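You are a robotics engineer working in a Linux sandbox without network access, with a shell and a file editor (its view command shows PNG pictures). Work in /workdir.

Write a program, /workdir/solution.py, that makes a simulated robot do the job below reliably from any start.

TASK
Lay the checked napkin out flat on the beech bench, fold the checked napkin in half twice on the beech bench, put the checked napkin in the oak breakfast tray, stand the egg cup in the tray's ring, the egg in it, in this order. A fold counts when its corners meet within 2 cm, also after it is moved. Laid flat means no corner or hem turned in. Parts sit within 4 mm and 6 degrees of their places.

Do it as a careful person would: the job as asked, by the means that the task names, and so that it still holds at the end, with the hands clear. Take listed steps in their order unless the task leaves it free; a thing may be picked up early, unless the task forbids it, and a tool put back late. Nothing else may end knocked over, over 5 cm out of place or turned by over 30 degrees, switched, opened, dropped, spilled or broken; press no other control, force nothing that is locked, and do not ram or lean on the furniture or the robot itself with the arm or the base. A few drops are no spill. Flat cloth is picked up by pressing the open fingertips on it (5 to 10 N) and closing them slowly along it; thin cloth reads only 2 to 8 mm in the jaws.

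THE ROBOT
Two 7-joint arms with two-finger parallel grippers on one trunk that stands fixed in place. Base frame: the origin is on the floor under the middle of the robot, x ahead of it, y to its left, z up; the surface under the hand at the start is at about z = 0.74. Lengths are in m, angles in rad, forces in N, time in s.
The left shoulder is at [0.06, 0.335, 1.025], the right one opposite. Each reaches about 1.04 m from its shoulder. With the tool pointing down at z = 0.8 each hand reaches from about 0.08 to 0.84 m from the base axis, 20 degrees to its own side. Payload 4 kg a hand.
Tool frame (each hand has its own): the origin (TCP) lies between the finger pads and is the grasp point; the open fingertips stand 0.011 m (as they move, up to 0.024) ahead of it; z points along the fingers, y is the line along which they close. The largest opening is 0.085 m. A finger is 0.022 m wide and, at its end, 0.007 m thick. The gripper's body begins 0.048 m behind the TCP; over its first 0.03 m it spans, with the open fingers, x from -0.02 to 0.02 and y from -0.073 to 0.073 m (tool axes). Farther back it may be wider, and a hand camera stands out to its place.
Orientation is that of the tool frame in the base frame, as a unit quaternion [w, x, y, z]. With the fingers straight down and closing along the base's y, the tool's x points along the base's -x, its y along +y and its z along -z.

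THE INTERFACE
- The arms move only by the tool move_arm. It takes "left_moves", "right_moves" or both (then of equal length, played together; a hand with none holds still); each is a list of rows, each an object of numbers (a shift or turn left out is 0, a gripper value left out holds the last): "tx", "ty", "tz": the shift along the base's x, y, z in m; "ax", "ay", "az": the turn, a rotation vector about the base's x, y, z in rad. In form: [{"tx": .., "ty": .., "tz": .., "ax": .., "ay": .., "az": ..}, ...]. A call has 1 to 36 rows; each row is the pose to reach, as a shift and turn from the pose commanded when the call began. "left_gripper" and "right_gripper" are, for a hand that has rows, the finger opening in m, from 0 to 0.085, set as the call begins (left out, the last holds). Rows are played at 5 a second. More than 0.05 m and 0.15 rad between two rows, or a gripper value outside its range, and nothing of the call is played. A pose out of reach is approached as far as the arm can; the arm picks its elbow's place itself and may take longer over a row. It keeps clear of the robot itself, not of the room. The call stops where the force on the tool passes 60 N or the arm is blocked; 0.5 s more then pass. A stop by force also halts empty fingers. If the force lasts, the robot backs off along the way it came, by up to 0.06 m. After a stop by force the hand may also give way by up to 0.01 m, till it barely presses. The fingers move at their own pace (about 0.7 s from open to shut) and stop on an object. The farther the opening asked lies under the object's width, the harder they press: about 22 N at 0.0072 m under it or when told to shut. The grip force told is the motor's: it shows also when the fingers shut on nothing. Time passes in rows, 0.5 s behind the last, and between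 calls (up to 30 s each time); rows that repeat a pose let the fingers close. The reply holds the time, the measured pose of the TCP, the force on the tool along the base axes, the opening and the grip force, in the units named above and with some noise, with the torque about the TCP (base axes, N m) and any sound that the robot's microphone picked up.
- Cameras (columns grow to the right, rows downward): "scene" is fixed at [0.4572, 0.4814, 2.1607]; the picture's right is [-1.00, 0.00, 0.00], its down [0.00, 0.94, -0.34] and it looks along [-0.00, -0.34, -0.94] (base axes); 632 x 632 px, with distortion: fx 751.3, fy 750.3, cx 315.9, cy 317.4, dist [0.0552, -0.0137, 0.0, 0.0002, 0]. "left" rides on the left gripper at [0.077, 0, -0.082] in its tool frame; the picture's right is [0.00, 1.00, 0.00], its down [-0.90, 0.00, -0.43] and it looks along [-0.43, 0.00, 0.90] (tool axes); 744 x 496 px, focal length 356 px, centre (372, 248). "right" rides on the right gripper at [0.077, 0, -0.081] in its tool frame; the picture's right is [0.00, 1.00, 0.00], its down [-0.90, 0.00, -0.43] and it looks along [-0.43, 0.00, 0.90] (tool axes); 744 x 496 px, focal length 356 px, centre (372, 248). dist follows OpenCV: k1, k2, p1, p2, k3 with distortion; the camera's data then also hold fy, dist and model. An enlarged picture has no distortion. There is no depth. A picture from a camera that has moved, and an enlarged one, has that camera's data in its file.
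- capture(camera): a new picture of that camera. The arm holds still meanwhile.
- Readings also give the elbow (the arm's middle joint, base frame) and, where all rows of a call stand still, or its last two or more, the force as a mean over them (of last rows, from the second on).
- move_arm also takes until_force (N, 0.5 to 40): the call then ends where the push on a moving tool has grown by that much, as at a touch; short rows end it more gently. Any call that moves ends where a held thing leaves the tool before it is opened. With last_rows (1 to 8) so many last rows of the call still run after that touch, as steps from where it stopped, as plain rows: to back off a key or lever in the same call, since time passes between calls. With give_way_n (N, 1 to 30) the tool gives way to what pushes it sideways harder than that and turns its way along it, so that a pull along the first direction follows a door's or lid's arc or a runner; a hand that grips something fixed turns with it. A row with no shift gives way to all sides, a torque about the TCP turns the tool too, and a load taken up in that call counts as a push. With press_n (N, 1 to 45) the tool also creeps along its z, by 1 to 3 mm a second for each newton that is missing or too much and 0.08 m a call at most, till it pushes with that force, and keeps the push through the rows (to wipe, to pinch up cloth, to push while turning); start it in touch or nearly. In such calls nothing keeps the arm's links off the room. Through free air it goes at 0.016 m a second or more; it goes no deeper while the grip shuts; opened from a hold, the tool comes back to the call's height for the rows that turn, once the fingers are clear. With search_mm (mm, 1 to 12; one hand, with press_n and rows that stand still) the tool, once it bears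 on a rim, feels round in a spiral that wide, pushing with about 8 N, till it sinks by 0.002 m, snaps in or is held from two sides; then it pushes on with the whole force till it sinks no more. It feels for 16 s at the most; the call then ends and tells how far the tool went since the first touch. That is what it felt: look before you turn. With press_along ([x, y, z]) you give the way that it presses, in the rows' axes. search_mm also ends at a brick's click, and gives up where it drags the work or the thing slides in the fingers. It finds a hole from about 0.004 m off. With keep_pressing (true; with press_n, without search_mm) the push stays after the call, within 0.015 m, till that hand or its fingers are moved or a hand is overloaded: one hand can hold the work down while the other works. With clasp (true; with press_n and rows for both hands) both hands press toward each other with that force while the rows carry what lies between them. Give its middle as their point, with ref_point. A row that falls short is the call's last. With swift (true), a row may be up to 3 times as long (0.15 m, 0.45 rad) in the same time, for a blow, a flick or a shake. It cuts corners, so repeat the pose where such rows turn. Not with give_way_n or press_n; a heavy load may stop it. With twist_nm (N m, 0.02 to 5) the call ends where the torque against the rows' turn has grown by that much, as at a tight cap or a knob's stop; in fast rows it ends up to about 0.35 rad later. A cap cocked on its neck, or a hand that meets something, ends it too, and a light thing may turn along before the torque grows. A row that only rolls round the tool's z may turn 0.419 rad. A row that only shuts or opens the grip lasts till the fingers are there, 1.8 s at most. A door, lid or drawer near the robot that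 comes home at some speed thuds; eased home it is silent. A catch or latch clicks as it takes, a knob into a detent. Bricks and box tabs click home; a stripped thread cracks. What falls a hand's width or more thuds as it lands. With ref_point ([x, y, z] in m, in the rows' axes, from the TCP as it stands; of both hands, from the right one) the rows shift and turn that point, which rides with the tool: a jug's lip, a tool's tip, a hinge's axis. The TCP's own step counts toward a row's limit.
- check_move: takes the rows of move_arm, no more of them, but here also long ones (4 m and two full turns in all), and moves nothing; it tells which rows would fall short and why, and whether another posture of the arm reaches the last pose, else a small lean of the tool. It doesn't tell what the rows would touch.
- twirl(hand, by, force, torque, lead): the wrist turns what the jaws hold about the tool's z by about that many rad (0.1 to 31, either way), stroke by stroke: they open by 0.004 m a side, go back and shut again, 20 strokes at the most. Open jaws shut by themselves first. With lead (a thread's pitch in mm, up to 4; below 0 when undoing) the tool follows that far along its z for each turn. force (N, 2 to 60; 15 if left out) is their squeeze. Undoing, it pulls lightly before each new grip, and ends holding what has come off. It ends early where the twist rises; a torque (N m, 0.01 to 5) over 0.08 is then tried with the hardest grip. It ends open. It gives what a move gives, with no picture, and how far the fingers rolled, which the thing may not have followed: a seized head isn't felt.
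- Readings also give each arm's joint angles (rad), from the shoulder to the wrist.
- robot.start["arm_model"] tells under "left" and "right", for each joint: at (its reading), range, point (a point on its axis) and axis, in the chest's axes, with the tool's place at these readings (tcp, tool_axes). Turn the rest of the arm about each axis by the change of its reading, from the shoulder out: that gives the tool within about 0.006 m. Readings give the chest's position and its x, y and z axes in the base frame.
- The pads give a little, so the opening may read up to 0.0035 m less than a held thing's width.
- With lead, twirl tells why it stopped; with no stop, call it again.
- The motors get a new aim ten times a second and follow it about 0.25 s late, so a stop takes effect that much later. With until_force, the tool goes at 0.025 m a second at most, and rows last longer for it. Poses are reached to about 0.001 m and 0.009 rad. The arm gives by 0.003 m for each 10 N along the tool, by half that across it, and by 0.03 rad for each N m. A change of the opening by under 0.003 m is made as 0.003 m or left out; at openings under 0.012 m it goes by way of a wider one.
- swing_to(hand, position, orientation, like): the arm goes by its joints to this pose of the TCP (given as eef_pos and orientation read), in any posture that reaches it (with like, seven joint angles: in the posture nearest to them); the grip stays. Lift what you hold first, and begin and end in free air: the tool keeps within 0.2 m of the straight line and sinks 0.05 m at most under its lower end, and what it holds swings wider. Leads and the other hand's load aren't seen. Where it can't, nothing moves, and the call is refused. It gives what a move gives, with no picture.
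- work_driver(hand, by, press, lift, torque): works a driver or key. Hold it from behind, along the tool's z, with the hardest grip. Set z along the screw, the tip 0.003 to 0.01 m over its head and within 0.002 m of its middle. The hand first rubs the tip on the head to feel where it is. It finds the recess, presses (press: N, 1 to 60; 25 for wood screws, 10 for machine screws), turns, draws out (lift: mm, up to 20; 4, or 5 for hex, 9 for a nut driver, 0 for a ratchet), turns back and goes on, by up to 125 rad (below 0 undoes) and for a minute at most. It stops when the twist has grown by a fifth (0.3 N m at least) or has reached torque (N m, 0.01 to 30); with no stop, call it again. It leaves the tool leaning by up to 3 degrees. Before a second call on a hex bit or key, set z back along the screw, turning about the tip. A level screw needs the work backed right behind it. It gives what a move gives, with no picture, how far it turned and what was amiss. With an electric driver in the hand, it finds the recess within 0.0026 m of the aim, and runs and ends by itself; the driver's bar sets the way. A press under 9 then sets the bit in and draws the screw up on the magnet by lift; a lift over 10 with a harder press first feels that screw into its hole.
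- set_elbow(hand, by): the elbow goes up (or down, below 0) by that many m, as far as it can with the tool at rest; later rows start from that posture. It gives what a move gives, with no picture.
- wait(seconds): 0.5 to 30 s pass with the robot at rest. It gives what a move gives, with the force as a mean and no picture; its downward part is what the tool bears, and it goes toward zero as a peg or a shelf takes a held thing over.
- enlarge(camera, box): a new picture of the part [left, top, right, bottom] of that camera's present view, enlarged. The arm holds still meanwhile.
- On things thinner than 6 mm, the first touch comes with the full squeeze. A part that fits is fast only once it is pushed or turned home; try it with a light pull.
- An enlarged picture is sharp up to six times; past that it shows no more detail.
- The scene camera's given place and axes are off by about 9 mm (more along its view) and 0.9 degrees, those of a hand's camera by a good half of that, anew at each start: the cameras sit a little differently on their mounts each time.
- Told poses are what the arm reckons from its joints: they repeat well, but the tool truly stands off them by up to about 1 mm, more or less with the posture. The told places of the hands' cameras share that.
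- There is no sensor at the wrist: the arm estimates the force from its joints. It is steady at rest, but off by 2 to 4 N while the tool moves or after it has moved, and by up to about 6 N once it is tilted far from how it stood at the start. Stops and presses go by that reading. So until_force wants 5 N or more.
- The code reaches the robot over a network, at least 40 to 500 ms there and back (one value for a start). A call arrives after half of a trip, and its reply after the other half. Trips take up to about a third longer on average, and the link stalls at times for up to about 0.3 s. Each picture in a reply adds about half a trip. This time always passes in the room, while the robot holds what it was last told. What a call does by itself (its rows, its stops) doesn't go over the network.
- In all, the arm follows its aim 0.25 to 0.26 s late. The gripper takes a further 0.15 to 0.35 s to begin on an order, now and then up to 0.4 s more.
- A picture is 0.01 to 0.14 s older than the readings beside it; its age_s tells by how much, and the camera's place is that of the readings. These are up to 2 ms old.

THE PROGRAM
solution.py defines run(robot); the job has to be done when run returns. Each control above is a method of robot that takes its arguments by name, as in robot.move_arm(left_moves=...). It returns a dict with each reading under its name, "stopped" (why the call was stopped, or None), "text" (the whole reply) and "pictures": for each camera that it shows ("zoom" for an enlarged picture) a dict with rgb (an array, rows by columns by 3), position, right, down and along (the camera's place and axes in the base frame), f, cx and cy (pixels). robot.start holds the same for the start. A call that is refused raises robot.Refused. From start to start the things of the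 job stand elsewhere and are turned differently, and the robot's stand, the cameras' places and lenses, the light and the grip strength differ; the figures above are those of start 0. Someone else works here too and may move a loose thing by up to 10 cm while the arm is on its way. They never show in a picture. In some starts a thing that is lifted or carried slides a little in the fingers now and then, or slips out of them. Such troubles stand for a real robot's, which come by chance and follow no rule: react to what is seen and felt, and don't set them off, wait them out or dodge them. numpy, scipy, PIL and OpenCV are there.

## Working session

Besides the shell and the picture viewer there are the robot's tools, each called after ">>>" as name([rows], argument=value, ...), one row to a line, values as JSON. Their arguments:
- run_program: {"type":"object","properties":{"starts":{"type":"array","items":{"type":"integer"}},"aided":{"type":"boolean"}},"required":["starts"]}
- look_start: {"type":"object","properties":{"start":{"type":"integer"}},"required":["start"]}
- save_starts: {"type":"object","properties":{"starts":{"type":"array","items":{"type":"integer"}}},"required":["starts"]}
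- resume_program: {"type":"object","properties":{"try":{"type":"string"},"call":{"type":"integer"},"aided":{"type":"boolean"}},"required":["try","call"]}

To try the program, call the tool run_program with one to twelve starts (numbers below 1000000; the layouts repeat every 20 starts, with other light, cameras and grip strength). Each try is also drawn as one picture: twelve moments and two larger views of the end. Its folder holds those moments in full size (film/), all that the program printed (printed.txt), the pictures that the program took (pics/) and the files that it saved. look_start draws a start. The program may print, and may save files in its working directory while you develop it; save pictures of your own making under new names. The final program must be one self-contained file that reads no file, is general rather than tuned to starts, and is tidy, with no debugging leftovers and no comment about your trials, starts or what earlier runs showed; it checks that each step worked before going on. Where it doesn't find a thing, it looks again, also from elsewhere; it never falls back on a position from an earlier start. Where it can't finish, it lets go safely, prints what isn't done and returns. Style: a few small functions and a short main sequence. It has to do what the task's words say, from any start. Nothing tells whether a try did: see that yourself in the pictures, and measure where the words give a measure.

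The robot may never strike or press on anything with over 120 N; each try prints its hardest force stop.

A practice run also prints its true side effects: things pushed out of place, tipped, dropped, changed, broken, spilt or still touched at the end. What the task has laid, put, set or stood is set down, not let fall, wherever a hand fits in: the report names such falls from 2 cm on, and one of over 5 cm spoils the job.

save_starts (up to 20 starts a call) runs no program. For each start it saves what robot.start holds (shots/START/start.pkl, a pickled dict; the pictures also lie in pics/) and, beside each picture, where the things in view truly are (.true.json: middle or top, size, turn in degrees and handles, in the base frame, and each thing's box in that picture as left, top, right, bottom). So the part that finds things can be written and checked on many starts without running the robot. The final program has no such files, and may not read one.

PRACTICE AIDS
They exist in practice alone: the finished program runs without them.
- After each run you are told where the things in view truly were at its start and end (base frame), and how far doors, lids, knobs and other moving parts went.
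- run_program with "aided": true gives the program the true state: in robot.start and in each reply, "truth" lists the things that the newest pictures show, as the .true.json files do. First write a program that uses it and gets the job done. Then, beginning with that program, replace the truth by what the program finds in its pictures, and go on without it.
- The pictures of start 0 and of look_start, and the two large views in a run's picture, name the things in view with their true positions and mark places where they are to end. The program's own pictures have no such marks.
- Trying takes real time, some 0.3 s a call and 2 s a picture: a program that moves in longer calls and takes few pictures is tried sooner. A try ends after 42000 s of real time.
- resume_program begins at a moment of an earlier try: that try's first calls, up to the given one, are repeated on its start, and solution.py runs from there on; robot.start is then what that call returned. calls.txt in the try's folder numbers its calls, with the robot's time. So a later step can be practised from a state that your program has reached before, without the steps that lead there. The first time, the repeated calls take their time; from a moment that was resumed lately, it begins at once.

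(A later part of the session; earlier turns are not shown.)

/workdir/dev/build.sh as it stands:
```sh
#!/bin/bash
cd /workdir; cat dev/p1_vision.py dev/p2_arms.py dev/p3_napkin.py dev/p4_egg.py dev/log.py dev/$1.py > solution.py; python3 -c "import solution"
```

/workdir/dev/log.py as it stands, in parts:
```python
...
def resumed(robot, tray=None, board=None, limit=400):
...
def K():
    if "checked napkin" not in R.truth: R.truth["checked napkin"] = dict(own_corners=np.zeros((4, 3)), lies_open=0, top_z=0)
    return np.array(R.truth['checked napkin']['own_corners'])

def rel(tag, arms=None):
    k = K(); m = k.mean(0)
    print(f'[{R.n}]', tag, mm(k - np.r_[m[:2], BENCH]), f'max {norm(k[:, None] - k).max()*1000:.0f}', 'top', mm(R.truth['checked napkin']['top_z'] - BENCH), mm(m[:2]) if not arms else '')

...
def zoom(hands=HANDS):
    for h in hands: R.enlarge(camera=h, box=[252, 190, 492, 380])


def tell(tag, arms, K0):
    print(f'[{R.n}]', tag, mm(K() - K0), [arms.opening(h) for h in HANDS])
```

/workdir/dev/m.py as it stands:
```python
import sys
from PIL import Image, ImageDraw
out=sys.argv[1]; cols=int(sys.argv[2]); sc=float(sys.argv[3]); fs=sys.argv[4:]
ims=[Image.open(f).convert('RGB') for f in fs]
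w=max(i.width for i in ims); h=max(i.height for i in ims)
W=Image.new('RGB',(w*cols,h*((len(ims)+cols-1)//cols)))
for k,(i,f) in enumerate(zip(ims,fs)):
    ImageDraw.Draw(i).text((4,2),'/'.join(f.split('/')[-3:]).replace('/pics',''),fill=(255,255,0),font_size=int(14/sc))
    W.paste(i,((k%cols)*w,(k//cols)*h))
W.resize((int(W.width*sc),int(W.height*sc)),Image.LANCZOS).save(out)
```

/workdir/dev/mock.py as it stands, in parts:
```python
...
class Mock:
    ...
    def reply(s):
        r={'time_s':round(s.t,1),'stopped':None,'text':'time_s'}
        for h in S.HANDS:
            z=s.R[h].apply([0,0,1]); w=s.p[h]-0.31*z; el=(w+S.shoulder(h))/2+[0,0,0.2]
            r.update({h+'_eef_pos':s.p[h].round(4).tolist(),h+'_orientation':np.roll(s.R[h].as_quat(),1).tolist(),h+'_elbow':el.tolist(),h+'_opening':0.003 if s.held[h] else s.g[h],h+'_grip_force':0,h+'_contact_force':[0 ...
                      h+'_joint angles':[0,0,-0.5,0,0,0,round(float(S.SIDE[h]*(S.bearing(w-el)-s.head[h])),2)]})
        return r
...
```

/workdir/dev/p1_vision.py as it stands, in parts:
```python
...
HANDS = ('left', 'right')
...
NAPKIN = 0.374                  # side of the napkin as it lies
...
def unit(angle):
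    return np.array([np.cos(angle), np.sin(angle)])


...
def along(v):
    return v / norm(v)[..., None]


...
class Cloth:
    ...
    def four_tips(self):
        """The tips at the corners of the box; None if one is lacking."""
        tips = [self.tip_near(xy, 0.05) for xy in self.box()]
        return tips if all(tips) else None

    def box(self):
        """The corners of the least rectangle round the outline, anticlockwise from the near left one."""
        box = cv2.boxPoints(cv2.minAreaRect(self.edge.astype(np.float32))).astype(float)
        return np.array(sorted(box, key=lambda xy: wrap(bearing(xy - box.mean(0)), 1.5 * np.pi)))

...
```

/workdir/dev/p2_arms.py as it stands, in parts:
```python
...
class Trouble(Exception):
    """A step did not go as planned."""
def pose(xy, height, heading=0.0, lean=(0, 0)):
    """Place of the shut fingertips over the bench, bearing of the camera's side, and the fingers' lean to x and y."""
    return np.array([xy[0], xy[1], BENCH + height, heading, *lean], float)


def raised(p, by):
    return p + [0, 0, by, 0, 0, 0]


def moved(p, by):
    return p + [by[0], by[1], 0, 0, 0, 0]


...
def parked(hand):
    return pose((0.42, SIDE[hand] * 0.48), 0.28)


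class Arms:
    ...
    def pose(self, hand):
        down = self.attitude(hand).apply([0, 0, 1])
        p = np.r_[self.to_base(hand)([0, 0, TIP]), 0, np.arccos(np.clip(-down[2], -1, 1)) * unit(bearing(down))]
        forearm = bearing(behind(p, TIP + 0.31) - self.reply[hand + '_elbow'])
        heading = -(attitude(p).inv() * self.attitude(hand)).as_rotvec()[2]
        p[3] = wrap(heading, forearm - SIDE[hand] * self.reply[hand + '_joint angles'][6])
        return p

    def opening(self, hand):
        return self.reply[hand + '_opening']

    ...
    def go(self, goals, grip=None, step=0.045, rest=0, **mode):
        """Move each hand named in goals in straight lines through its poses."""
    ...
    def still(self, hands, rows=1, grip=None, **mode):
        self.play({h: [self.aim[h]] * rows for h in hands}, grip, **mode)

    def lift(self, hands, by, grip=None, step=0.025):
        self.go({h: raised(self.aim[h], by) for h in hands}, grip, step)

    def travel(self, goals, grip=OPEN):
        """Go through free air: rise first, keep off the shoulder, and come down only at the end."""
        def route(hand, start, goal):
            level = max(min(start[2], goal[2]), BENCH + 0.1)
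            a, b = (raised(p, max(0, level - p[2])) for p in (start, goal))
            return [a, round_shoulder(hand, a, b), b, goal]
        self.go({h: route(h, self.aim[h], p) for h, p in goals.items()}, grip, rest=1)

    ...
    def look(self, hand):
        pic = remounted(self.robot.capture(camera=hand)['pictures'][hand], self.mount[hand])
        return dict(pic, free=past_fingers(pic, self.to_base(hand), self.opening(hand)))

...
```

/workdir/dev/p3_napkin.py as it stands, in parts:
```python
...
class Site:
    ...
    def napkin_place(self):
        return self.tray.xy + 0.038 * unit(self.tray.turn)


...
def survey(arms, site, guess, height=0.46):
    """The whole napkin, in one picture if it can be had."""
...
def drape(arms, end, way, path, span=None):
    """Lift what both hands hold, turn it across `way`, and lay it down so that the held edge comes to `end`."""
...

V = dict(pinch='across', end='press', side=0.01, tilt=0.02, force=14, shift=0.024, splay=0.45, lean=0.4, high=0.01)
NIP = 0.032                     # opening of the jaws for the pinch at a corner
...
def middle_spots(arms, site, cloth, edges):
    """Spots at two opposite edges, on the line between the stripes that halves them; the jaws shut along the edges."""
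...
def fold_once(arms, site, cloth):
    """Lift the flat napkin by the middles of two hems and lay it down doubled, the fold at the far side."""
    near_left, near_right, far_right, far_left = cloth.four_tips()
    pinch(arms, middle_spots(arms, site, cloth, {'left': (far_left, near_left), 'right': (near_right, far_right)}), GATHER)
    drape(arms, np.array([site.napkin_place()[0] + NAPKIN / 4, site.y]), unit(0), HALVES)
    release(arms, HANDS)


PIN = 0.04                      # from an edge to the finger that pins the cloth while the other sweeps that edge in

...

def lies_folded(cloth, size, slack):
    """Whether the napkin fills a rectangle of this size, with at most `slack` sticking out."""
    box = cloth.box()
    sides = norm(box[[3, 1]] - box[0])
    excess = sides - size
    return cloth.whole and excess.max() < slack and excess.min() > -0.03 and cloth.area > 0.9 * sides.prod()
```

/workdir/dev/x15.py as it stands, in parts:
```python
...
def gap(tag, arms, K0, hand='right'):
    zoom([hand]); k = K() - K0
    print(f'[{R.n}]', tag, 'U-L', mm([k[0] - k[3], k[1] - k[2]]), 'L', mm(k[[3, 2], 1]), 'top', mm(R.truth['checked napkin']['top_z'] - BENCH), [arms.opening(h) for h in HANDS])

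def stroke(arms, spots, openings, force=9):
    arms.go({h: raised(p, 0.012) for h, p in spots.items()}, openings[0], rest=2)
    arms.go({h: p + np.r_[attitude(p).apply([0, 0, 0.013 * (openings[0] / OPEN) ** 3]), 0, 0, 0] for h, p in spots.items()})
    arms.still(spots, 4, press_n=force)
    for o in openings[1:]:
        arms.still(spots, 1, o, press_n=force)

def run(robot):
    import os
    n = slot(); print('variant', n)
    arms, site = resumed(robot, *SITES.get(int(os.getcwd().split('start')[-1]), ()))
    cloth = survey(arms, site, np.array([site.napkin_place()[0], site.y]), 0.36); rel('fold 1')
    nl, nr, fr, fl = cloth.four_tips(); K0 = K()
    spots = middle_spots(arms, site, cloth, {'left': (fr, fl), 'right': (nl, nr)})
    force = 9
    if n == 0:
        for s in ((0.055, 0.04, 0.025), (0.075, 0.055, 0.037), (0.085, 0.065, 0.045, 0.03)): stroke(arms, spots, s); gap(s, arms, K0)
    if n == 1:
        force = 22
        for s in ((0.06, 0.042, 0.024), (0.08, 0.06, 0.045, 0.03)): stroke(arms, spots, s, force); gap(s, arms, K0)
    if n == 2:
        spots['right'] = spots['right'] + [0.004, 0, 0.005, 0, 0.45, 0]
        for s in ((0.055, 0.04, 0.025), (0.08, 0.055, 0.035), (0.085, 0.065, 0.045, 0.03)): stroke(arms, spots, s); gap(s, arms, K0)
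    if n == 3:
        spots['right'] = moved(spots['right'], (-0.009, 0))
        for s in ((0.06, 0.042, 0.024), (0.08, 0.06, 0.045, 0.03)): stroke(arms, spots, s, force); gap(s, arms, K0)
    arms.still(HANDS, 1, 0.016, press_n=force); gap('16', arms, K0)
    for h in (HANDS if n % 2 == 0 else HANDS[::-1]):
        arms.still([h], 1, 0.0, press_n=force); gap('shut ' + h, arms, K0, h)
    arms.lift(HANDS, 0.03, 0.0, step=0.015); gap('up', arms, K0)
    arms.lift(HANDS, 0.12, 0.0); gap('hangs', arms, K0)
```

>>> resume_program(try="079_start100", call=121, aided=true)

```text
start 100: the program crashed; ended at 322 s after 30 calls; force stops 0; side effects: none; picture: runs/085_start100/film.png
truly, at the start (base frame, m): checked napkin middle [0.657, -0.38, 0.758], its own corners [[0.707, -0.352, 0.74], [0.75, -0.432, 0.742], [0.629, -0.442, 0.74], [0.566, -0.248, 0.741]], 27% lying open; beech bench top [0.685, 0.14, 0.74], turned -90.0 degrees; oak breakfast tray top [0.543, 0.32, 0.746], turned -90.0 degrees; egg cup middle [0.405, -0.386, 0.771], turned 0.0 degrees; boiled egg middle [0.405, -0.296, 0.777], turned 0.0 degrees; egg board middle [0.405, -0.341, 0.752], turned 0.0 degrees; oak breakfast tray middle [0.505, 0.32, 0.751], turned -90.0 degrees
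truly, at the end (base frame, m): checked napkin middle [0.546, -0.021, 0.745], its own corners [[0.463, -0.162, 0.747], [0.459, 0.11, 0.743], [0.458, 0.112, 0.741], [0.463, -0.164, 0.743]], 37% lying open; beech bench top [0.685, 0.14, 0.74], turned -90.0 degrees; oak breakfast tray top [0.543, 0.32, 0.746], turned -90.0 degrees; boiled egg middle [0.405, -0.296, 0.777], turned 0.0 degrees; egg board middle [0.405, -0.341, 0.752], turned 0.0 degrees; oak breakfast tray middle [0.505, 0.32, 0.751], turned -90.0 degrees
variant 1
[5] t=264 seen 0.50 [5] fold 1 [1 -186 6|-1 187 2|-1 188 1|1 -188 2] max 376 top 7 [460 -27]
[14] (0.06, 0.042, 0.024) U-L [0 1 -1|2 -1 0] L [22 -17] top 24 [0.0245, 0.0247]
[21] (0.08, 0.06, 0.045, 0.03) U-L [-1 1 -1|2 0 0] L [56 -47] top 39 [0.0881, 0.0881]
[23] 16 U-L [-1 0 0|2 0 0] L [56 -47] top 39 [0.0881, 0.0881]
[25] shut right U-L [-1 1 0|2 0 0] L [56 -47] top 39 [0.0881, 0.0881]
[27] shut left U-L [-1 1 0|2 0 0] L [56 -47] top 39 [0.0881, 0.0881]
[29] up U-L [0 0 0|1 0 0] L [52 -50] top 40 [0.066, 0.0593]
  [30] ['lift', 'go'] stopped in row 4 (right hand): the held thing left the tool; the comma []
Traceback (most recent call last):
  File "solution.py", line 1168, in run
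    arms.lift(HANDS, 0.12, 0.0); gap('hangs', arms, K0)
    ~~~~~~~~~^^^^^^^^^^^^^^^^^^
  File "solution.py", line 495, in lift
    self.go({h: raised(self.aim[h], by) for h in hands}, grip, step)
    ~~~~~~~^^^^^^^^^^^^^^^^^^^^^^^^^^^^^^^^^^^^^^^^^^^^^^^^^^^^^^^^^
  File "solution.py", line 489, in go
    self.play({h: np.stack([np.interp(times, marks, k) for k in way.T], 1) for h, way in ways.items()}, grip, **mode)
    ~~~~~~~~~^^^^^^^^^^^^^^^^^^^^^^^^^^^^^^^^^^^^^^^^^^^^^^^^^^^^^^^^^^^^^^^^^^^^^^^^^^^^^^^^^^^^^^^^^^^^^^^^^^^^^^^^
  File "solution.py", line 475, in play
    raise Trouble(self.reply['stopped'])
<run_path>.Trouble: stopped in row 4 (right hand): the held thing left the tool; the commanded pose is now the measured one
```

>>> resume_program(try="079_start100", call=121, aided=true)

```text
start 100: the program ran to its end; ended at 308 s after 37 calls; force stops 0; side effects: napkin is still touched; picture: runs/086_start100/film.png
truly, at the start (base frame, m): checked napkin middle [0.657, -0.38, 0.758], its own corners [[0.707, -0.352, 0.74], [0.75, -0.432, 0.742], [0.629, -0.442, 0.74], [0.566, -0.248, 0.741]], 27% lying open; beech bench top [0.685, 0.14, 0.74], turned -90.0 degrees; oak breakfast tray top [0.543, 0.32, 0.746], turned -90.0 degrees; egg cup middle [0.405, -0.386, 0.771], turned 0.0 degrees; boiled egg middle [0.405, -0.296, 0.777], turned 0.0 degrees; egg board middle [0.405, -0.341, 0.752], turned 0.0 degrees; oak breakfast tray middle [0.505, 0.32, 0.751], turned -90.0 degrees
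truly, at the end (base frame, m): checked napkin middle [0.547, -0.025, 0.851], its own corners [[0.449, -0.024, 0.777], [0.455, -0.013, 0.779], [0.463, -0.013, 0.765], [0.452, -0.021, 0.77]], 5% lying open; beech bench top [0.685, 0.14, 0.74], turned -90.0 degrees; oak breakfast tray top [0.543, 0.32, 0.746], turned -90.0 degrees; egg cup middle [0.405, -0.386, 0.771], turned 0.0 degrees; boiled egg middle [0.405, -0.296, 0.777], turned 0.0 degrees; egg board middle [0.405, -0.341, 0.752], turned 0.0 degrees; oak breakfast tray middle [0.505, 0.32, 0.751], turned -90.0 degrees
variant 2
[5] t=264 seen 0.50 [5] fold 1 [1 -186 6|-1 187 2|-1 188 1|1 -188 2] max 376 top 7 [460 -27]
[14] (0.055, 0.04, 0.025) U-L [0 0 -1|0 0 1] L [17 -14] top 22 [0.0252, 0.0235]
[20] (0.08, 0.055, 0.035) U-L [0 -1 0|0 0 1] L [38 -35] top 37 [0.0348, 0.0348]
[27] (0.085, 0.065, 0.045, 0.03) U-L [0 -1 0|1 -1 0] L [62 -65] top 44 [0.0271, 0.0288]
[29] 16 U-L [-1 0 -1|1 0 0] L [69 -71] top 47 [0.0156, 0.0151]
[31] shut left U-L [-1 0 -1|1 0 0] L [69 -71] top 47 [0.0065, 0.0151]
[33] shut right U-L [-3 3 -1|1 0 0] L [71 -73] top 47 [0.0065, 0.0089]
[35] up U-L [-2 2 -1|-2 -3 1] L [85 -79] top 74 [0.0055, 0.0036]
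[37] hangs U-L [-3 -5 3|-8 0 13] L [193 -170] top 195 [0.0055, 0.0036]
```

>>> resume_program(try="079_start100", call=121, aided=true)

```text
start 100: the program ran to its end; ended at 299 s after 31 calls; force stops 0; side effects: napkin is still touched; picture: runs/087_start100/film.png
truly, at the start (base frame, m): checked napkin middle [0.657, -0.38, 0.758], its own corners [[0.707, -0.352, 0.74], [0.75, -0.432, 0.742], [0.629, -0.442, 0.74], [0.566, -0.248, 0.741]], 27% lying open; beech bench top [0.685, 0.14, 0.74], turned -90.0 degrees; oak breakfast tray top [0.543, 0.32, 0.746], turned -90.0 degrees; egg cup middle [0.405, -0.386, 0.771], turned 0.0 degrees; boiled egg middle [0.405, -0.296, 0.777], turned 0.0 degrees; egg board middle [0.405, -0.341, 0.752], turned 0.0 degrees; oak breakfast tray middle [0.505, 0.32, 0.751], turned -90.0 degrees
truly, at the end (base frame, m): checked napkin middle [0.546, -0.031, 0.83], its own corners [[0.453, -0.055, 0.741], [0.458, -0.027, 0.761], [0.46, -0.028, 0.75], [0.458, -0.067, 0.741]], 10% lying open; beech bench top [0.685, 0.14, 0.74], turned -90.0 degrees; oak breakfast tray top [0.543, 0.32, 0.746], turned -90.0 degrees; boiled egg middle [0.405, -0.296, 0.777], turned 0.0 degrees; egg board middle [0.405, -0.341, 0.752], turned 0.0 degrees; oak breakfast tray middle [0.505, 0.32, 0.751], turned -90.0 degrees
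variant 3
[5] t=264 seen 0.50 [5] fold 1 [1 -186 6|-1 187 2|-1 188 1|1 -188 2] max 376 top 7 [460 -27]
[14] (0.06, 0.042, 0.024) U-L [0 0 -1|2 -1 0] L [20 -18] top 19 [0.0235, 0.0233]
[21] (0.08, 0.06, 0.045, 0.03) U-L [0 1 0|1 -1 0] L [37 -40] top 37 [0.0293, 0.0288]
[23] 16 U-L [-3 5 0|1 0 0] L [38 -48] top 40 [0.0149, 0.0151]
[25] shut right U-L [-6 10 0|2 -1 0] L [38 -54] top 41 [0.0149, 0.0055]
[27] shut left U-L [-6 9 0|2 -1 0] L [37 -55] top 42 [0.0029, 0.0055]
[29] up U-L [-7 10 0|1 -1 1] L [27 -65] top 67 [0.0029, 0.0029]
[31] hangs U-L [-6 10 -4|-4 6 10] L [148 -193] top 187 [0.0029, 0.0029]
```

```bash
cd /workdir; python3 dev/m.py /tmp/a.png 4 0.5 $(ls runs/084_start100/pics/*zoom.png) $(ls runs/086_start100/pics/*zoom.png)
```

```text
(no output)
```

View /tmp/a.png

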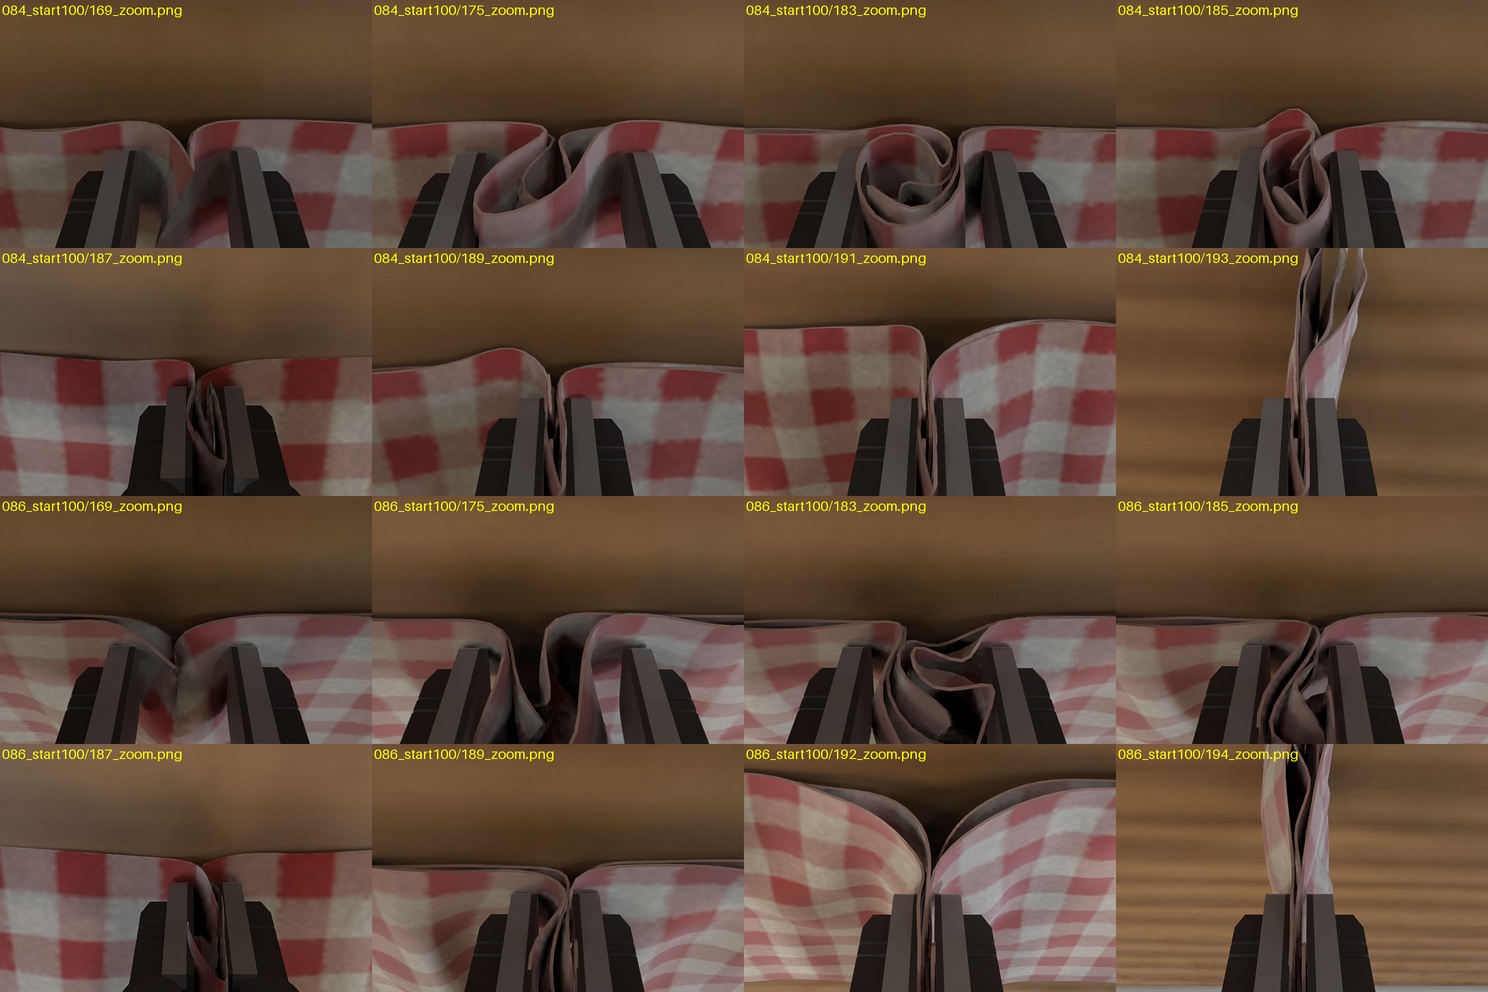

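```bash
cd /workdir; python3 - <<'EOF'
s = open('dev/x15.py').read()
s = s[:s.index("    force = 9\n    if n == 0")] + '''    force, last = 9, 0.0
    n %= 5
    if n == 4: spots['right'] = spots['right'] + [0.004, 0, 0.005, 0, 0.45, 0]
    if n != 3:
        for s in ((0.04, 0.03, 0.02), (0.058, 0.042, 0.028, 0.016)): stroke(arms, spots, s)
        gap('16', arms, K0)
        if n == 1: force = 14; arms.still(HANDS, 4, press_n=force)
        if n == 2: last = 0.0045
        arms.still(HANDS, 1, last, press_n=force); gap('shut', arms, K0)
    else:
        stroke(arms, spots, (0.039, 0.026, 0.014))
        arms.still(['left'], 1, 0.0, press_n=9)
        for k in range(5):
            arms.lift(['left'], 0.014)
            stroke(arms, {'right': spots['right']}, (0.038, 0.026, 0.014)); gap(f'feed {k}', arms, K0)
        arms.still(['right'], 1, 0.0, press_n=9); gap('shut', arms, K0)
    arms.lift(HANDS, 0.03, step=0.015); gap('up', arms, K0)
    arms.lift(HANDS, 0.16); zoom(['right']); rel('hangs', arms); print([(arms.opening(h), arms.reply[h + '_grip_force']) for h in HANDS])
'''
open('dev/x15.py', 'w').write(s)
EOF
rm -rf dev/lock; mkdir dev/lock; dev/build.sh x15
```

```text
(no output)
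```

>>> resume_program(try="079_start100", call=121, aided=true)

```text
start 100: the program ran to its end; ended at 296 s after 26 calls; force stops 0; side effects: napkin is still touched; picture: runs/088_start100/film.png
truly, at the start (base frame, m): checked napkin middle [0.657, -0.38, 0.758], its own corners [[0.707, -0.352, 0.74], [0.75, -0.432, 0.742], [0.629, -0.442, 0.74], [0.566, -0.248, 0.741]], 27% lying open; beech bench top [0.685, 0.14, 0.74], turned -90.0 degrees; oak breakfast tray top [0.543, 0.32, 0.746], turned -90.0 degrees; egg cup middle [0.405, -0.386, 0.771], turned 0.0 degrees; boiled egg middle [0.405, -0.296, 0.777], turned 0.0 degrees; egg board middle [0.405, -0.341, 0.752], turned 0.0 degrees; oak breakfast tray middle [0.505, 0.32, 0.751], turned -90.0 degrees
truly, at the end (base frame, m): checked napkin middle [0.544, -0.024, 0.854], its own corners [[0.448, -0.031, 0.776], [0.454, -0.018, 0.772], [0.46, -0.018, 0.755], [0.462, -0.028, 0.754]], 4% lying open; beech bench top [0.685, 0.14, 0.74], turned -90.0 degrees; oak breakfast tray top [0.543, 0.32, 0.746], turned -90.0 degrees; boiled egg middle [0.405, -0.296, 0.777], turned 0.0 degrees; egg board middle [0.405, -0.341, 0.752], turned 0.0 degrees; oak breakfast tray middle [0.505, 0.32, 0.751], turned -90.0 degrees
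variant 0
[5] t=264 seen 0.50 [5] fold 1 [1 -186 6|-1 187 2|-1 188 1|1 -188 2] max 376 top 7 [460 -27]
[20] 16 U-L [-10 15 0|0 -2 0] L [25 -25] top 32 [0.0151, 0.0144]
[22] shut U-L [-11 15 1|-1 -4 1] L [26 -25] top 34 [0.0043, 0.0031]
[24] up U-L [-11 15 0|-3 -7 0] L [25 -26] top 58 [0.0041, 0.0031]
[26] hangs [-8 -9 36|-2 8 32|4 7 15|6 -5 14] max 29 top 217 
[(0.0041, 4.1), (0.0031, 12.7)]
```

>>> resume_program(try="079_start100", call=121, aided=true)

```text
start 100: the program ran to its end; ended at 298 s after 27 calls; force stops 0; side effects: napkin is still touched; picture: runs/089_start100/film.png
truly, at the start (base frame, m): checked napkin middle [0.657, -0.38, 0.758], its own corners [[0.707, -0.352, 0.74], [0.75, -0.432, 0.742], [0.629, -0.442, 0.74], [0.566, -0.248, 0.741]], 27% lying open; beech bench top [0.685, 0.14, 0.74], turned -90.0 degrees; oak breakfast tray top [0.543, 0.32, 0.746], turned -90.0 degrees; egg cup middle [0.405, -0.386, 0.771], turned 0.0 degrees; boiled egg middle [0.405, -0.296, 0.777], turned 0.0 degrees; egg board middle [0.405, -0.341, 0.752], turned 0.0 degrees; oak breakfast tray middle [0.505, 0.32, 0.751], turned -90.0 degrees
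truly, at the end (base frame, m): checked napkin middle [0.545, -0.028, 0.854], its own corners [[0.451, -0.042, 0.775], [0.453, -0.019, 0.772], [0.452, -0.022, 0.769], [0.464, -0.041, 0.761]], 6% lying open; beech bench top [0.685, 0.14, 0.74], turned -90.0 degrees; oak breakfast tray top [0.543, 0.32, 0.746], turned -90.0 degrees; boiled egg middle [0.405, -0.296, 0.777], turned 0.0 degrees; egg board middle [0.405, -0.341, 0.752], turned 0.0 degrees; oak breakfast tray middle [0.505, 0.32, 0.751], turned -90.0 degrees
variant 1
[5] t=264 seen 0.50 [5] fold 1 [1 -186 6|-1 187 2|-1 188 1|1 -188 2] max 376 top 7 [460 -27]
[20] 16 U-L [-4 6 -1|2 0 0] L [32 -29] top 34 [0.0149, 0.0139]
[23] shut U-L [-13 22 1|2 0 1] L [32 -31] top 32 [0.0024, 0.0072]
[25] up U-L [-12 21 2|1 0 1] L [31 -35] top 55 [0.0024, 0.0029]
[27] hangs [-5 -11 35|-2 12 32|-3 9 29|9 -11 21] max 27 top 214 
[(0.0024, 32.1), (0.0029, 32.3)]
```

>>> resume_program(try="079_start100", call=121, aided=true)

```text
start 100: the program crashed; ended at 291 s after 25 calls; force stops 0; side effects: napkin is still touched; picture: runs/090_start100/film.png
truly, at the start (base frame, m): checked napkin middle [0.657, -0.38, 0.758], its own corners [[0.707, -0.352, 0.74], [0.75, -0.432, 0.742], [0.629, -0.442, 0.74], [0.566, -0.248, 0.741]], 27% lying open; beech bench top [0.685, 0.14, 0.74], turned -90.0 degrees; oak breakfast tray top [0.543, 0.32, 0.746], turned -90.0 degrees; egg cup middle [0.405, -0.386, 0.771], turned 0.0 degrees; boiled egg middle [0.405, -0.296, 0.777], turned 0.0 degrees; egg board middle [0.405, -0.341, 0.752], turned 0.0 degrees; oak breakfast tray middle [0.505, 0.32, 0.751], turned -90.0 degrees
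truly, at the end (base frame, m): checked napkin middle [0.596, -0.016, 0.832], its own corners [[0.564, -0.017, 0.741], [0.598, 0.059, 0.741], [0.608, 0.053, 0.741], [0.573, -0.016, 0.741]], 10% lying open; beech bench top [0.685, 0.14, 0.74], turned -90.0 degrees; oak breakfast tray top [0.543, 0.32, 0.746], turned -90.0 degrees; boiled egg middle [0.405, -0.296, 0.777], turned 0.0 degrees; egg board middle [0.405, -0.341, 0.752], turned 0.0 degrees; oak breakfast tray middle [0.505, 0.32, 0.751], turned -90.0 degrees
variant 2
[5] t=264 seen 0.50 [5] fold 1 [1 -186 6|-1 187 2|-1 188 1|1 -188 2] max 376 top 7 [460 -27]
[20] 16 U-L [-2 3 -1|1 0 0] L [32 -26] top 34 [0.0156, 0.0144]
[22] shut U-L [-6 12 0|2 -1 0] L [32 -31] top 35 [0.0043, 0.006]
[24] up U-L [-6 11 1|2 -1 1] L [32 -32] top 59 [0.0041, 0.0048]
  [25] ['lift', 'go'] stopped in row 7 (right hand): the held thing left the tool; the comma []
Traceback (most recent call last):
  File "solution.py", line 1169, in run
    arms.lift(HANDS, 0.16); zoom(['right']); rel('hangs', arms); print([(arms.opening(h), arms.reply[h + '_grip_force']) for h in HANDS])
    ~~~~~~~~~^^^^^^^^^^^^^
  File "solution.py", line 495, in lift
    self.go({h: raised(self.aim[h], by) for h in hands}, grip, step)
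    ~~~~~~~^^^^^^^^^^^^^^^^^^^^^^^^^^^^^^^^^^^^^^^^^^^^^^^^^^^^^^^^^
  File "solution.py", line 489, in go
    self.play({h: np.stack([np.interp(times, marks, k) for k in way.T], 1) for h, way in ways.items()}, grip, **mode)
    ~~~~~~~~~^^^^^^^^^^^^^^^^^^^^^^^^^^^^^^^^^^^^^^^^^^^^^^^^^^^^^^^^^^^^^^^^^^^^^^^^^^^^^^^^^^^^^^^^^^^^^^^^^^^^^^^^
  File "solution.py", line 475, in play
    raise Trouble(self.reply['stopped'])
<run_path>.Trouble: stopped in row 7 (right hand): the held thing left the tool; the commanded pose is now the measured one
```

>>> resume_program(try="079_start100", call=121, aided=true)

```text
start 100: the program ran to its end; ended at 328 s after 55 calls; force stops 0; side effects: napkin is still touched; picture: runs/091_start100/film.png
truly, at the start (base frame, m): checked napkin middle [0.657, -0.38, 0.758], its own corners [[0.707, -0.352, 0.74], [0.75, -0.432, 0.742], [0.629, -0.442, 0.74], [0.566, -0.248, 0.741]], 27% lying open; beech bench top [0.685, 0.14, 0.74], turned -90.0 degrees; oak breakfast tray top [0.543, 0.32, 0.746], turned -90.0 degrees; egg cup middle [0.405, -0.386, 0.771], turned 0.0 degrees; boiled egg middle [0.405, -0.296, 0.777], turned 0.0 degrees; egg board middle [0.405, -0.341, 0.752], turned 0.0 degrees; oak breakfast tray middle [0.505, 0.32, 0.751], turned -90.0 degrees
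truly, at the end (base frame, m): checked napkin middle [0.553, -0.025, 0.903], its own corners [[0.462, -0.037, 0.818], [0.466, -0.025, 0.816], [0.474, -0.025, 0.802], [0.477, -0.033, 0.801]], 5% lying open; beech bench top [0.685, 0.14, 0.74], turned -90.0 degrees; oak breakfast tray top [0.543, 0.32, 0.746], turned -90.0 degrees; boiled egg middle [0.405, -0.296, 0.777], turned 0.0 degrees; egg board middle [0.405, -0.341, 0.752], turned 0.0 degrees; oak breakfast tray middle [0.505, 0.32, 0.751], turned -90.0 degrees
variant 3
[5] t=264 seen 0.50 [5] fold 1 [1 -186 6|-1 187 2|-1 188 1|1 -188 2] max 376 top 7 [460 -27]
[21] feed 0 U-L [-3 4 0|1 0 0] L [21 -21] top 28 [0.0043, 0.0132]
[28] feed 1 U-L [-4 7 -1|0 -3 1] L [33 -33] top 37 [0.0043, 0.0132]
[35] feed 2 U-L [-6 13 0|-1 -7 1] L [37 -40] top 50 [0.0043, 0.0144]
[42] feed 3 U-L [-6 13 0|-2 -9 0] L [53 -51] top 63 [0.0043, 0.012]
[49] feed 4 U-L [-5 13 0|-2 -9 0] L [67 -64] top 78 [0.0043, 0.0144]
[51] shut U-L [-5 14 1|-2 -12 0] L [71 -69] top 78 [0.0043, 0.0053]
[53] up U-L [-6 13 1|-2 -11 0] L [78 -79] top 108 [0.0043, 0.0048]
[55] hangs [-7 -8 78|-4 8 76|4 6 62|7 -5 61] max 24 top 267 
[(0.0043, 5.1), (0.0048, 4.2)]
```

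>>> resume_program(try="079_start100", call=121, aided=true)

```text
start 100: the program ran to its end; ended at 295 s after 26 calls; force stops 0; side effects: napkin is still touched; picture: runs/092_start100/film.png
truly, at the start (base frame, m): checked napkin middle [0.657, -0.38, 0.758], its own corners [[0.707, -0.352, 0.74], [0.75, -0.432, 0.742], [0.629, -0.442, 0.74], [0.566, -0.248, 0.741]], 27% lying open; beech bench top [0.685, 0.14, 0.74], turned -90.0 degrees; oak breakfast tray top [0.543, 0.32, 0.746], turned -90.0 degrees; egg cup middle [0.405, -0.386, 0.771], turned 0.0 degrees; boiled egg middle [0.405, -0.296, 0.777], turned 0.0 degrees; egg board middle [0.405, -0.341, 0.752], turned 0.0 degrees; oak breakfast tray middle [0.505, 0.32, 0.751], turned -90.0 degrees
truly, at the end (base frame, m): checked napkin middle [0.546, -0.026, 0.861], its own corners [[0.453, -0.038, 0.778], [0.457, -0.01, 0.781], [0.454, -0.012, 0.78], [0.457, -0.032, 0.773]], 5% lying open; beech bench top [0.685, 0.14, 0.74], turned -90.0 degrees; oak breakfast tray top [0.543, 0.32, 0.746], turned -90.0 degrees; egg cup middle [0.405, -0.386, 0.771], turned 0.0 degrees; boiled egg middle [0.405, -0.296, 0.777], turned 0.0 degrees; egg board middle [0.405, -0.341, 0.752], turned 0.0 degrees; oak breakfast tray middle [0.505, 0.32, 0.751], turned -90.0 degrees
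variant 4
[5] t=264 seen 0.50 [5] fold 1 [1 -186 6|-1 187 2|-1 188 1|1 -188 2] max 376 top 7 [460 -27]
[20] 16 U-L [0 0 0|1 0 0] L [33 -27] top 34 [0.0149, 0.0151]
[22] shut U-L [0 0 1|1 0 1] L [36 -31] top 34 [0.0029, 0.006]
[24] up U-L [0 0 0|1 0 0] L [39 -40] top 60 [0.0029, 0.0031]
[26] hangs [-3 -15 38|1 12 41|-1 11 40|2 -9 33] max 27 top 221 
[(0.0029, 31.6), (0.0031, 31.5)]
```

```bash
cd /workdir; python3 dev/m.py /tmp/a.png 4 0.5 $(ls runs/088_start100/pics/*zoom.png) $(ls runs/092_start100/pics/*zoom.png); grep -n "stroke\|still" runs/092_start100/log.txt | cut -c1-260 | tail -14
```

```text
17:[9] stroke>go t=272.9 real=10 {'left_moves': 6, 'right_moves': 6, 'left_gripper': 0.04, 'right_gripper': 0.04}  l [0.6291, -0.023, 0.7797] F[0.8, -0.3, 0.0] o0.0401 g0.0 q7 -0.625 | r [0.4678, -0.0258, 0.7817] F[0.9, -0.9, 3.6] o0.0396 g0.0 q7 0.887
19:[10] stroke>go t=273.7 real=12 {'left_moves': 1, 'right_moves': 1}  l [0.6298, -0.0223, 0.7669] F[-0.5, 0.7, 0.1] o0.0401 g0.2 q7 -0.623 | r [0.4689, -0.0256, 0.7689] F[0.6, -1.2, 2.7] o0.0396 g0.0 q7 0.831
21:[11] stroke>still t=275.1 real=15 {'left_moves': 4, 'right_moves': 4, 'press_n': 9}  l [0.6302, -0.0233, 0.7642] F[-2.0, 0.9, 9.0] o0.0408 g0.8 q7 -0.625 | r [0.4719, -0.0248, 0.7664] F[0.0, -1.2, 8.3] o0.0401 g0.1 q7 0.834
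23:[12] stroke>still t=276.4 real=21 {'left_moves': 1, 'right_moves': 1, 'press_n': 9, 'left_gripper': 0.03, 'right_gripper': 0.03}  l [0.6315, -0.0237, 0.7656] F[0.0, -0.5, 9.1] o0.0288 g0.9 q7 -0.625 | r [0.4728, -0.0243, 0.7671] F[1.0, -0.9, 10.0] o0.0305 g
25:[13] stroke>still t=277.6 real=26 {'left_moves': 1, 'right_moves': 1, 'press_n': 9, 'left_gripper': 0.02, 'right_gripper': 0.02}  l [0.6318, -0.0236, 0.7661] F[-0.9, 0.1, 10.2] o0.0192 g1.6 q7 -0.62 | r [0.473, -0.0239, 0.7676] F[0.9, -0.4, 11.3] o0.018 g1.
27:[14] stroke>go t=278.7 real=30 {'left_moves': 3, 'right_moves': 3, 'left_gripper': 0.058, 'right_gripper': 0.058}  l [0.6265, -0.0218, 0.7745] F[-0.7, -1.8, 0.3] o0.0583 g0.1 q7 -0.623 | r [0.4676, -0.0278, 0.7792] F[1.6, -0.4, 2.9] o0.0581 g0.0 q7 0.874
29:[15] stroke>go t=279.5 real=31 {'left_moves': 1, 'right_moves': 1}  l [0.6292, -0.0238, 0.7646] F[0.9, 0.0, -0.1] o0.0583 g0.0 q7 -0.62 | r [0.4701, -0.0257, 0.7664] F[-0.4, -0.9, 2.9] o0.0581 g0.1 q7 0.85
31:[16] stroke>still t=280.8 real=36 {'left_moves': 4, 'right_moves': 4, 'press_n': 9}  l [0.63, -0.0239, 0.7611] F[-0.8, -0.5, 9.1] o0.0588 g2.0 q7 -0.623 | r [0.4727, -0.0249, 0.7627] F[-1.1, -0.5, 6.1] o0.0583 g0.3 q7 0.845
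33:[17] stroke>still t=282.9 real=46 {'left_moves': 1, 'right_moves': 1, 'press_n': 9, 'left_gripper': 0.042, 'right_gripper': 0.042}  l [0.6313, -0.0257, 0.7643] F[0.2, -0.5, 9.8] o0.0403 g3.0 q7 -0.625 | r [0.4749, -0.0245, 0.7656] F[0.3, -0.6, 11.1] o0.0391
35:[18] stroke>still t=284.4 real=52 {'left_moves': 1, 'right_moves': 1, 'press_n': 9, 'left_gripper': 0.028, 'right_gripper': 0.028}  l [0.6315, -0.0254, 0.7653] F[-0.6, -0.2, 10.0] o0.0281 g1.7 q7 -0.627 | r [0.4744, -0.0244, 0.7666] F[0.6, -1.7, 11.5] o0.02
37:[19] stroke>still t=285.8 real=58 {'left_moves': 1, 'right_moves': 1, 'press_n': 9, 'left_gripper': 0.016, 'right_gripper': 0.016}  l [0.6317, -0.0251, 0.7661] F[1.7, 0.3, 8.2] o0.0149 g0.7 q7 -0.628 | r [0.4739, -0.0249, 0.767] F[1.5, -1.6, 12.3] o0.0151 g
41:[21] still t=291.4 real=83 {'left_moves': 1, 'right_moves': 1, 'press_n': 9, 'left_gripper': 0.0, 'right_gripper': 0.0}  l [0.6309, -0.0256, 0.7659] F[1.0, -1.0, 9.1] o0.0029 g32.1 q7 -0.621 | r [0.4734, -0.0249, 0.767] F[0.4, -1.7, 10.7] o0.006 g5.1 q7 0.8
```

View /tmp/a.png

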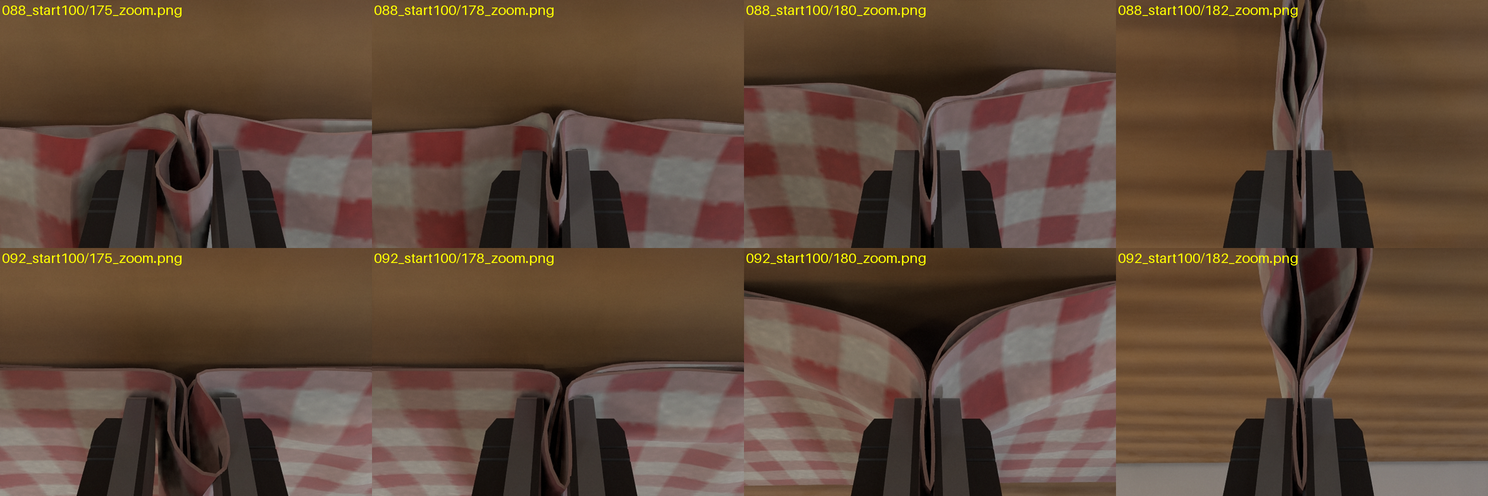

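```bash
cd /workdir; python3 - <<'EOF'
s = open('dev/p3_napkin.py').read()
a, b = s.index('PIN = 0.04 '), s.index('def lies_folded')
s = s[:a] + '''def gather(arms, spots, openings):
    """Press the open fingertips on the cloth and bring them together through these openings."""
    arms.go({h: raised(p, 0.012) for h, p in spots.items()}, openings[0], rest=2)
    arms.go(spots)
    arms.still(spots, 4, press_n=9)
    for opening in openings[1:]:
        arms.still(spots, 1, opening, press_n=9)


def fold_again(arms, site, cloth):
    """Lift the doubled napkin by the middles of its fold and of its two hems, and lay it down doubled again.

    The fingers at the hems lean: their corners then bite deep enough to take the lower layer along.
    """
    near_left, near_right, far_right, far_left = cloth.four_tips()
    spots = middle_spots(arms, site, cloth, {'left': (far_right, far_left), 'right': (near_left, near_right)})
    inward = along(spots['left'][:2] - spots['right'][:2]); K0 = K()
    spots['right'] += np.r_[V['inset'] * inward, 0.005, 0, V['splay'] * inward]
    gather(arms, spots, (0.04, 0.03, 0.02))
    gather(arms, spots, (0.058, 0.042, 0.028, 0.016, 0))
    arms.lift(HANDS, 0.03, step=0.015); zoom(['right']); tell('up', arms, K0)
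    if not all(map(arms.holds, HANDS)):
        raise Trouble('a pinch took no cloth')
    drape(arms, np.array([site.napkin_place()[0], min(site.y + 0.07, 0.13)]), unit(np.pi / 2), QUARTERS)
    arms.still(HANDS, 1, 0.03)
    arms.go({h: [raised(moved(arms.aim[h], (0, a)), b) for a, b in ((0.02, 0.004), (0.045, 0.03), (0.05, 0.08))] for h in HANDS}, step=0.02)


''' + s[b:]
s = s.replace(s[s.index('SHORT = '):s.index('\n', s.index('SHORT = '))], 'QUARTERS = np.array([(0.24, 0.2, 0), (0.24, 0.158, 0), (0.16, 0.126, -0.1), (0.075, 0.077, -0.3), (0.005, 0.02, -0.6), (0, 0.012, -0.6)])')
s = s.replace("side=0.01, tilt=0.02, force=14, shift=0.024, splay=0.45, lean=0.4, high=0.01)", "splay=0.45, inset=0.004)")
open('dev/p3_napkin.py', 'w').write(s)
EOF
cat dev/x13.py
cat > dev/x16.py <<'EOF'

SITES = {100: ((0.5, 0.323, 0.007), (0.404, -0.342, 0)), 89: ((0.455, 0.277, 0.007), (0.342, -0.404, -0.04)), 114: ((0.398, 0.372, 0), (0.302, -0.287, -0.14))}
def run(robot):
    import os
    arms, site = resumed(robot, *SITES.get(int(os.getcwd().split('start')[-1]), ()))
    cloth = survey(arms, site, site.middle)
    if cloth.area > 0.7 * NAPKIN ** 2:
        fold_once(arms, site, cloth)
        cloth = survey(arms, site, np.array([site.napkin_place()[0], site.y]), 0.36)
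    rel('fold 1'); V['hang'] = 1
    fold_again(arms, site, cloth)
    cloth = survey(arms, site, np.array([site.napkin_place()[0], site.y]), 0.24); rel('fold 2')
    nl = cloth.box()[0]
    arms.travel({'left': parked('left'), 'right': parked('right')})
    arms.travel({'right': pose(nl + (-0.02, -0.03), 0.04, 0, (0.9, 0))})
    arms.look('right')
    arms.travel({'right': parked('right')})
EOF
dev/build.sh x16
```

```text
SITES = {100: ((0.5, 0.323, 0.007), (0.404, -0.342, 0)), 89: ((0.455, 0.277, 0.007), (0.342, -0.404, -0.04)), 114: ((0.398, 0.372, 0), (0.302, -0.287, -0.14))}
def run(robot):
    import os
    arms, site = resumed(robot, *SITES.get(int(os.getcwd().split('start')[-1]), ()))
    V.update(tilt=0.03, force=14)
    cloth = survey(arms, site, site.middle, 0.46)
    if cloth.area > 0.8 * NAPKIN ** 2:
        fold_once(arms, site, cloth)
        cloth = survey(arms, site, np.array([site.napkin_place()[0], site.y]), 0.36)
    rel('fold 1'); V['hang'] = 1
    fold_again(arms, site, cloth)
    cloth = survey(arms, site, np.array([site.napkin_place()[0], site.y + 0.03]), 0.24); rel('fold 2')
```

>>> resume_program(try="079_start100", call=121, aided=true)

```text
start 100: the program ran to its end; ended at 326 s after 33 calls; force stops 0; side effects: none; picture: runs/093_start100/film.png
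truly, at the start (base frame, m): checked napkin middle [0.657, -0.38, 0.758], its own corners [[0.707, -0.352, 0.74], [0.75, -0.432, 0.742], [0.629, -0.442, 0.74], [0.566, -0.248, 0.741]], 27% lying open; beech bench top [0.685, 0.14, 0.74], turned -90.0 degrees; oak breakfast tray top [0.543, 0.32, 0.746], turned -90.0 degrees; egg cup middle [0.405, -0.386, 0.771], turned 0.0 degrees; boiled egg middle [0.405, -0.296, 0.777], turned 0.0 degrees; egg board middle [0.405, -0.341, 0.752], turned 0.0 degrees; oak breakfast tray middle [0.505, 0.32, 0.751], turned -90.0 degrees
truly, at the end (base frame, m): checked napkin middle [0.531, -0.018, 0.743], its own corners [[0.441, -0.108, 0.747], [0.441, -0.099, 0.741], [0.441, -0.105, 0.741], [0.441, -0.111, 0.744]], 26% lying open; beech bench top [0.685, 0.14, 0.74], turned -90.0 degrees; oak breakfast tray top [0.543, 0.32, 0.746], turned -90.0 degrees; egg cup middle [0.405, -0.386, 0.771], turned 0.0 degrees; boiled egg middle [0.405, -0.296, 0.777], turned 0.0 degrees; egg board middle [0.405, -0.341, 0.752], turned 0.0 degrees; oak breakfast tray middle [0.505, 0.32, 0.751], turned -90.0 degrees
[5] t=265 seen 0.50 [5] fold 1 [1 -186 6|-1 187 2|-1 188 1|1 -188 2] max 376 top 7 [460 -27]
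[22] up [5 40 0|5 -37 1|4 -37 0|5 38 0] [0.0024, 0.0031]
[24] hangs [1 -11 45|-2 9 44|-3 8 43|5 -4 43] max 20 top 229 
[29] t=311 seen 0.25 [29] fold 2 [0 -2 7|0 7 1|0 1 1|0 -5 4] max 12 top 20 [441 -106]
```

>>> resume_program(try="078_start114", call=82, aided=true)

```text
start 114: the program ran to its end; ended at 259 s after 33 calls; force stops 0; side effects: none; picture: runs/094_start114/film.png
truly, at the start (base frame, m): checked napkin middle [0.579, -0.349, 0.758], its own corners [[0.608, -0.276, 0.745], [0.68, -0.346, 0.743], [0.608, -0.473, 0.741], [0.411, -0.302, 0.741]], 30% lying open; beech bench top [0.585, 0.19, 0.74], turned -90.0 degrees; oak breakfast tray top [0.443, 0.37, 0.746], turned -90.0 degrees; egg cup middle [0.299, -0.333, 0.771], turned -8.0 degrees; boiled egg middle [0.312, -0.244, 0.777], turned -8.0 degrees; egg board middle [0.305, -0.288, 0.752], turned -8.0 degrees; oak breakfast tray middle [0.405, 0.37, 0.751], turned -90.0 degrees
truly, at the end (base frame, m): checked napkin middle [0.431, 0.033, 0.743], its own corners [[0.332, -0.046, 0.742], [0.339, -0.051, 0.741], [0.343, -0.055, 0.741], [0.352, -0.068, 0.741]], 27% lying open; beech bench top [0.585, 0.19, 0.74], turned -90.0 degrees; oak breakfast tray top [0.443, 0.37, 0.746], turned -90.0 degrees; egg cup middle [0.299, -0.333, 0.771], turned -8.0 degrees; boiled egg middle [0.312, -0.244, 0.777], turned -8.0 degrees; oak breakfast tray middle [0.405, 0.37, 0.751], turned -90.0 degrees; egg board middle [0.305, -0.288, 0.752], turned -8.0 degrees
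[5] t=195 seen 0.50 [5] fold 1 [1 -186 1|-1 191 3|0 186 1|2 -191 1] max 382 top 6 [358 29]
[22] up [-15 50 1|-1 -38 0|-1 -36 1|-3 37 0] [0.004, 0.0027]
[24] hangs [-8 -14 46|-1 18 39|2 9 37|8 -14 30] max 34 top 230 
[29] t=242 seen 0.27 [29] fold 2 [-10 9 2|-3 4 1|2 0 1|10 -13 1] max 30 top 18 [342 -55]
```

>>> resume_program(try="065_start89", call=81, aided=true)

```text
start 89: the program ran to its end; ended at 315 s after 49 calls; force stops 0; side effects: none; picture: runs/095_start89/film.png
truly, at the start (base frame, m): checked napkin middle [0.645, -0.366, 0.758], its own corners [[0.687, -0.331, 0.741], [0.738, -0.406, 0.743], [0.624, -0.445, 0.74], [0.543, -0.239, 0.741]], 31% lying open; beech bench top [0.635, 0.09, 0.74], turned -90.0 degrees; oak breakfast tray top [0.493, 0.27, 0.746], turned -90.0 degrees; egg cup middle [0.345, -0.441, 0.771], turned 4.0 degrees; boiled egg middle [0.344, -0.361, 0.777], turned -2.0 degrees; egg board middle [0.343, -0.406, 0.752], turned -2.0 degrees; oak breakfast tray middle [0.455, 0.27, 0.751], turned -90.0 degrees
truly, at the end (base frame, m): checked napkin middle [0.494, -0.079, 0.744], its own corners [[0.403, -0.165, 0.745], [0.407, -0.165, 0.741], [0.433, -0.192, 0.741], [0.404, -0.167, 0.742]], 27% lying open; beech bench top [0.635, 0.09, 0.74], turned -90.0 degrees; oak breakfast tray top [0.493, 0.27, 0.746], turned -90.0 degrees; egg cup middle [0.345, -0.441, 0.771], turned 4.0 degrees; boiled egg middle [0.344, -0.361, 0.777], turned -2.0 degrees; egg board middle [0.343, -0.406, 0.752], turned -2.0 degrees; oak breakfast tray middle [0.455, 0.27, 0.751], turned -90.0 degrees
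[5] t=211 seen 0.99 m0.80 [377 373 372 370] h0.83 | 0.99 [372 377 372 374] 0.747 [21] t=248 seen 0.50 [21] fold 1 [-1 -189 4|-1 186 3|3 191 1|-2 -187 1] max 380 top 13 [417 -77]
[38] up [8 36 0|1 -38 0|9 -23 1|9 31 0] [0.0032, 0.0029]
[40] hangs [-9 -10 40|-3 5 37|20 9 12|-7 -6 36] max 45 top 225 
[45] t=299 seen 0.27 [45] fold 2 [-9 7 5|-5 7 1|21 -20 1|-8 5 2] max 41 top 18 [412 -172]
```

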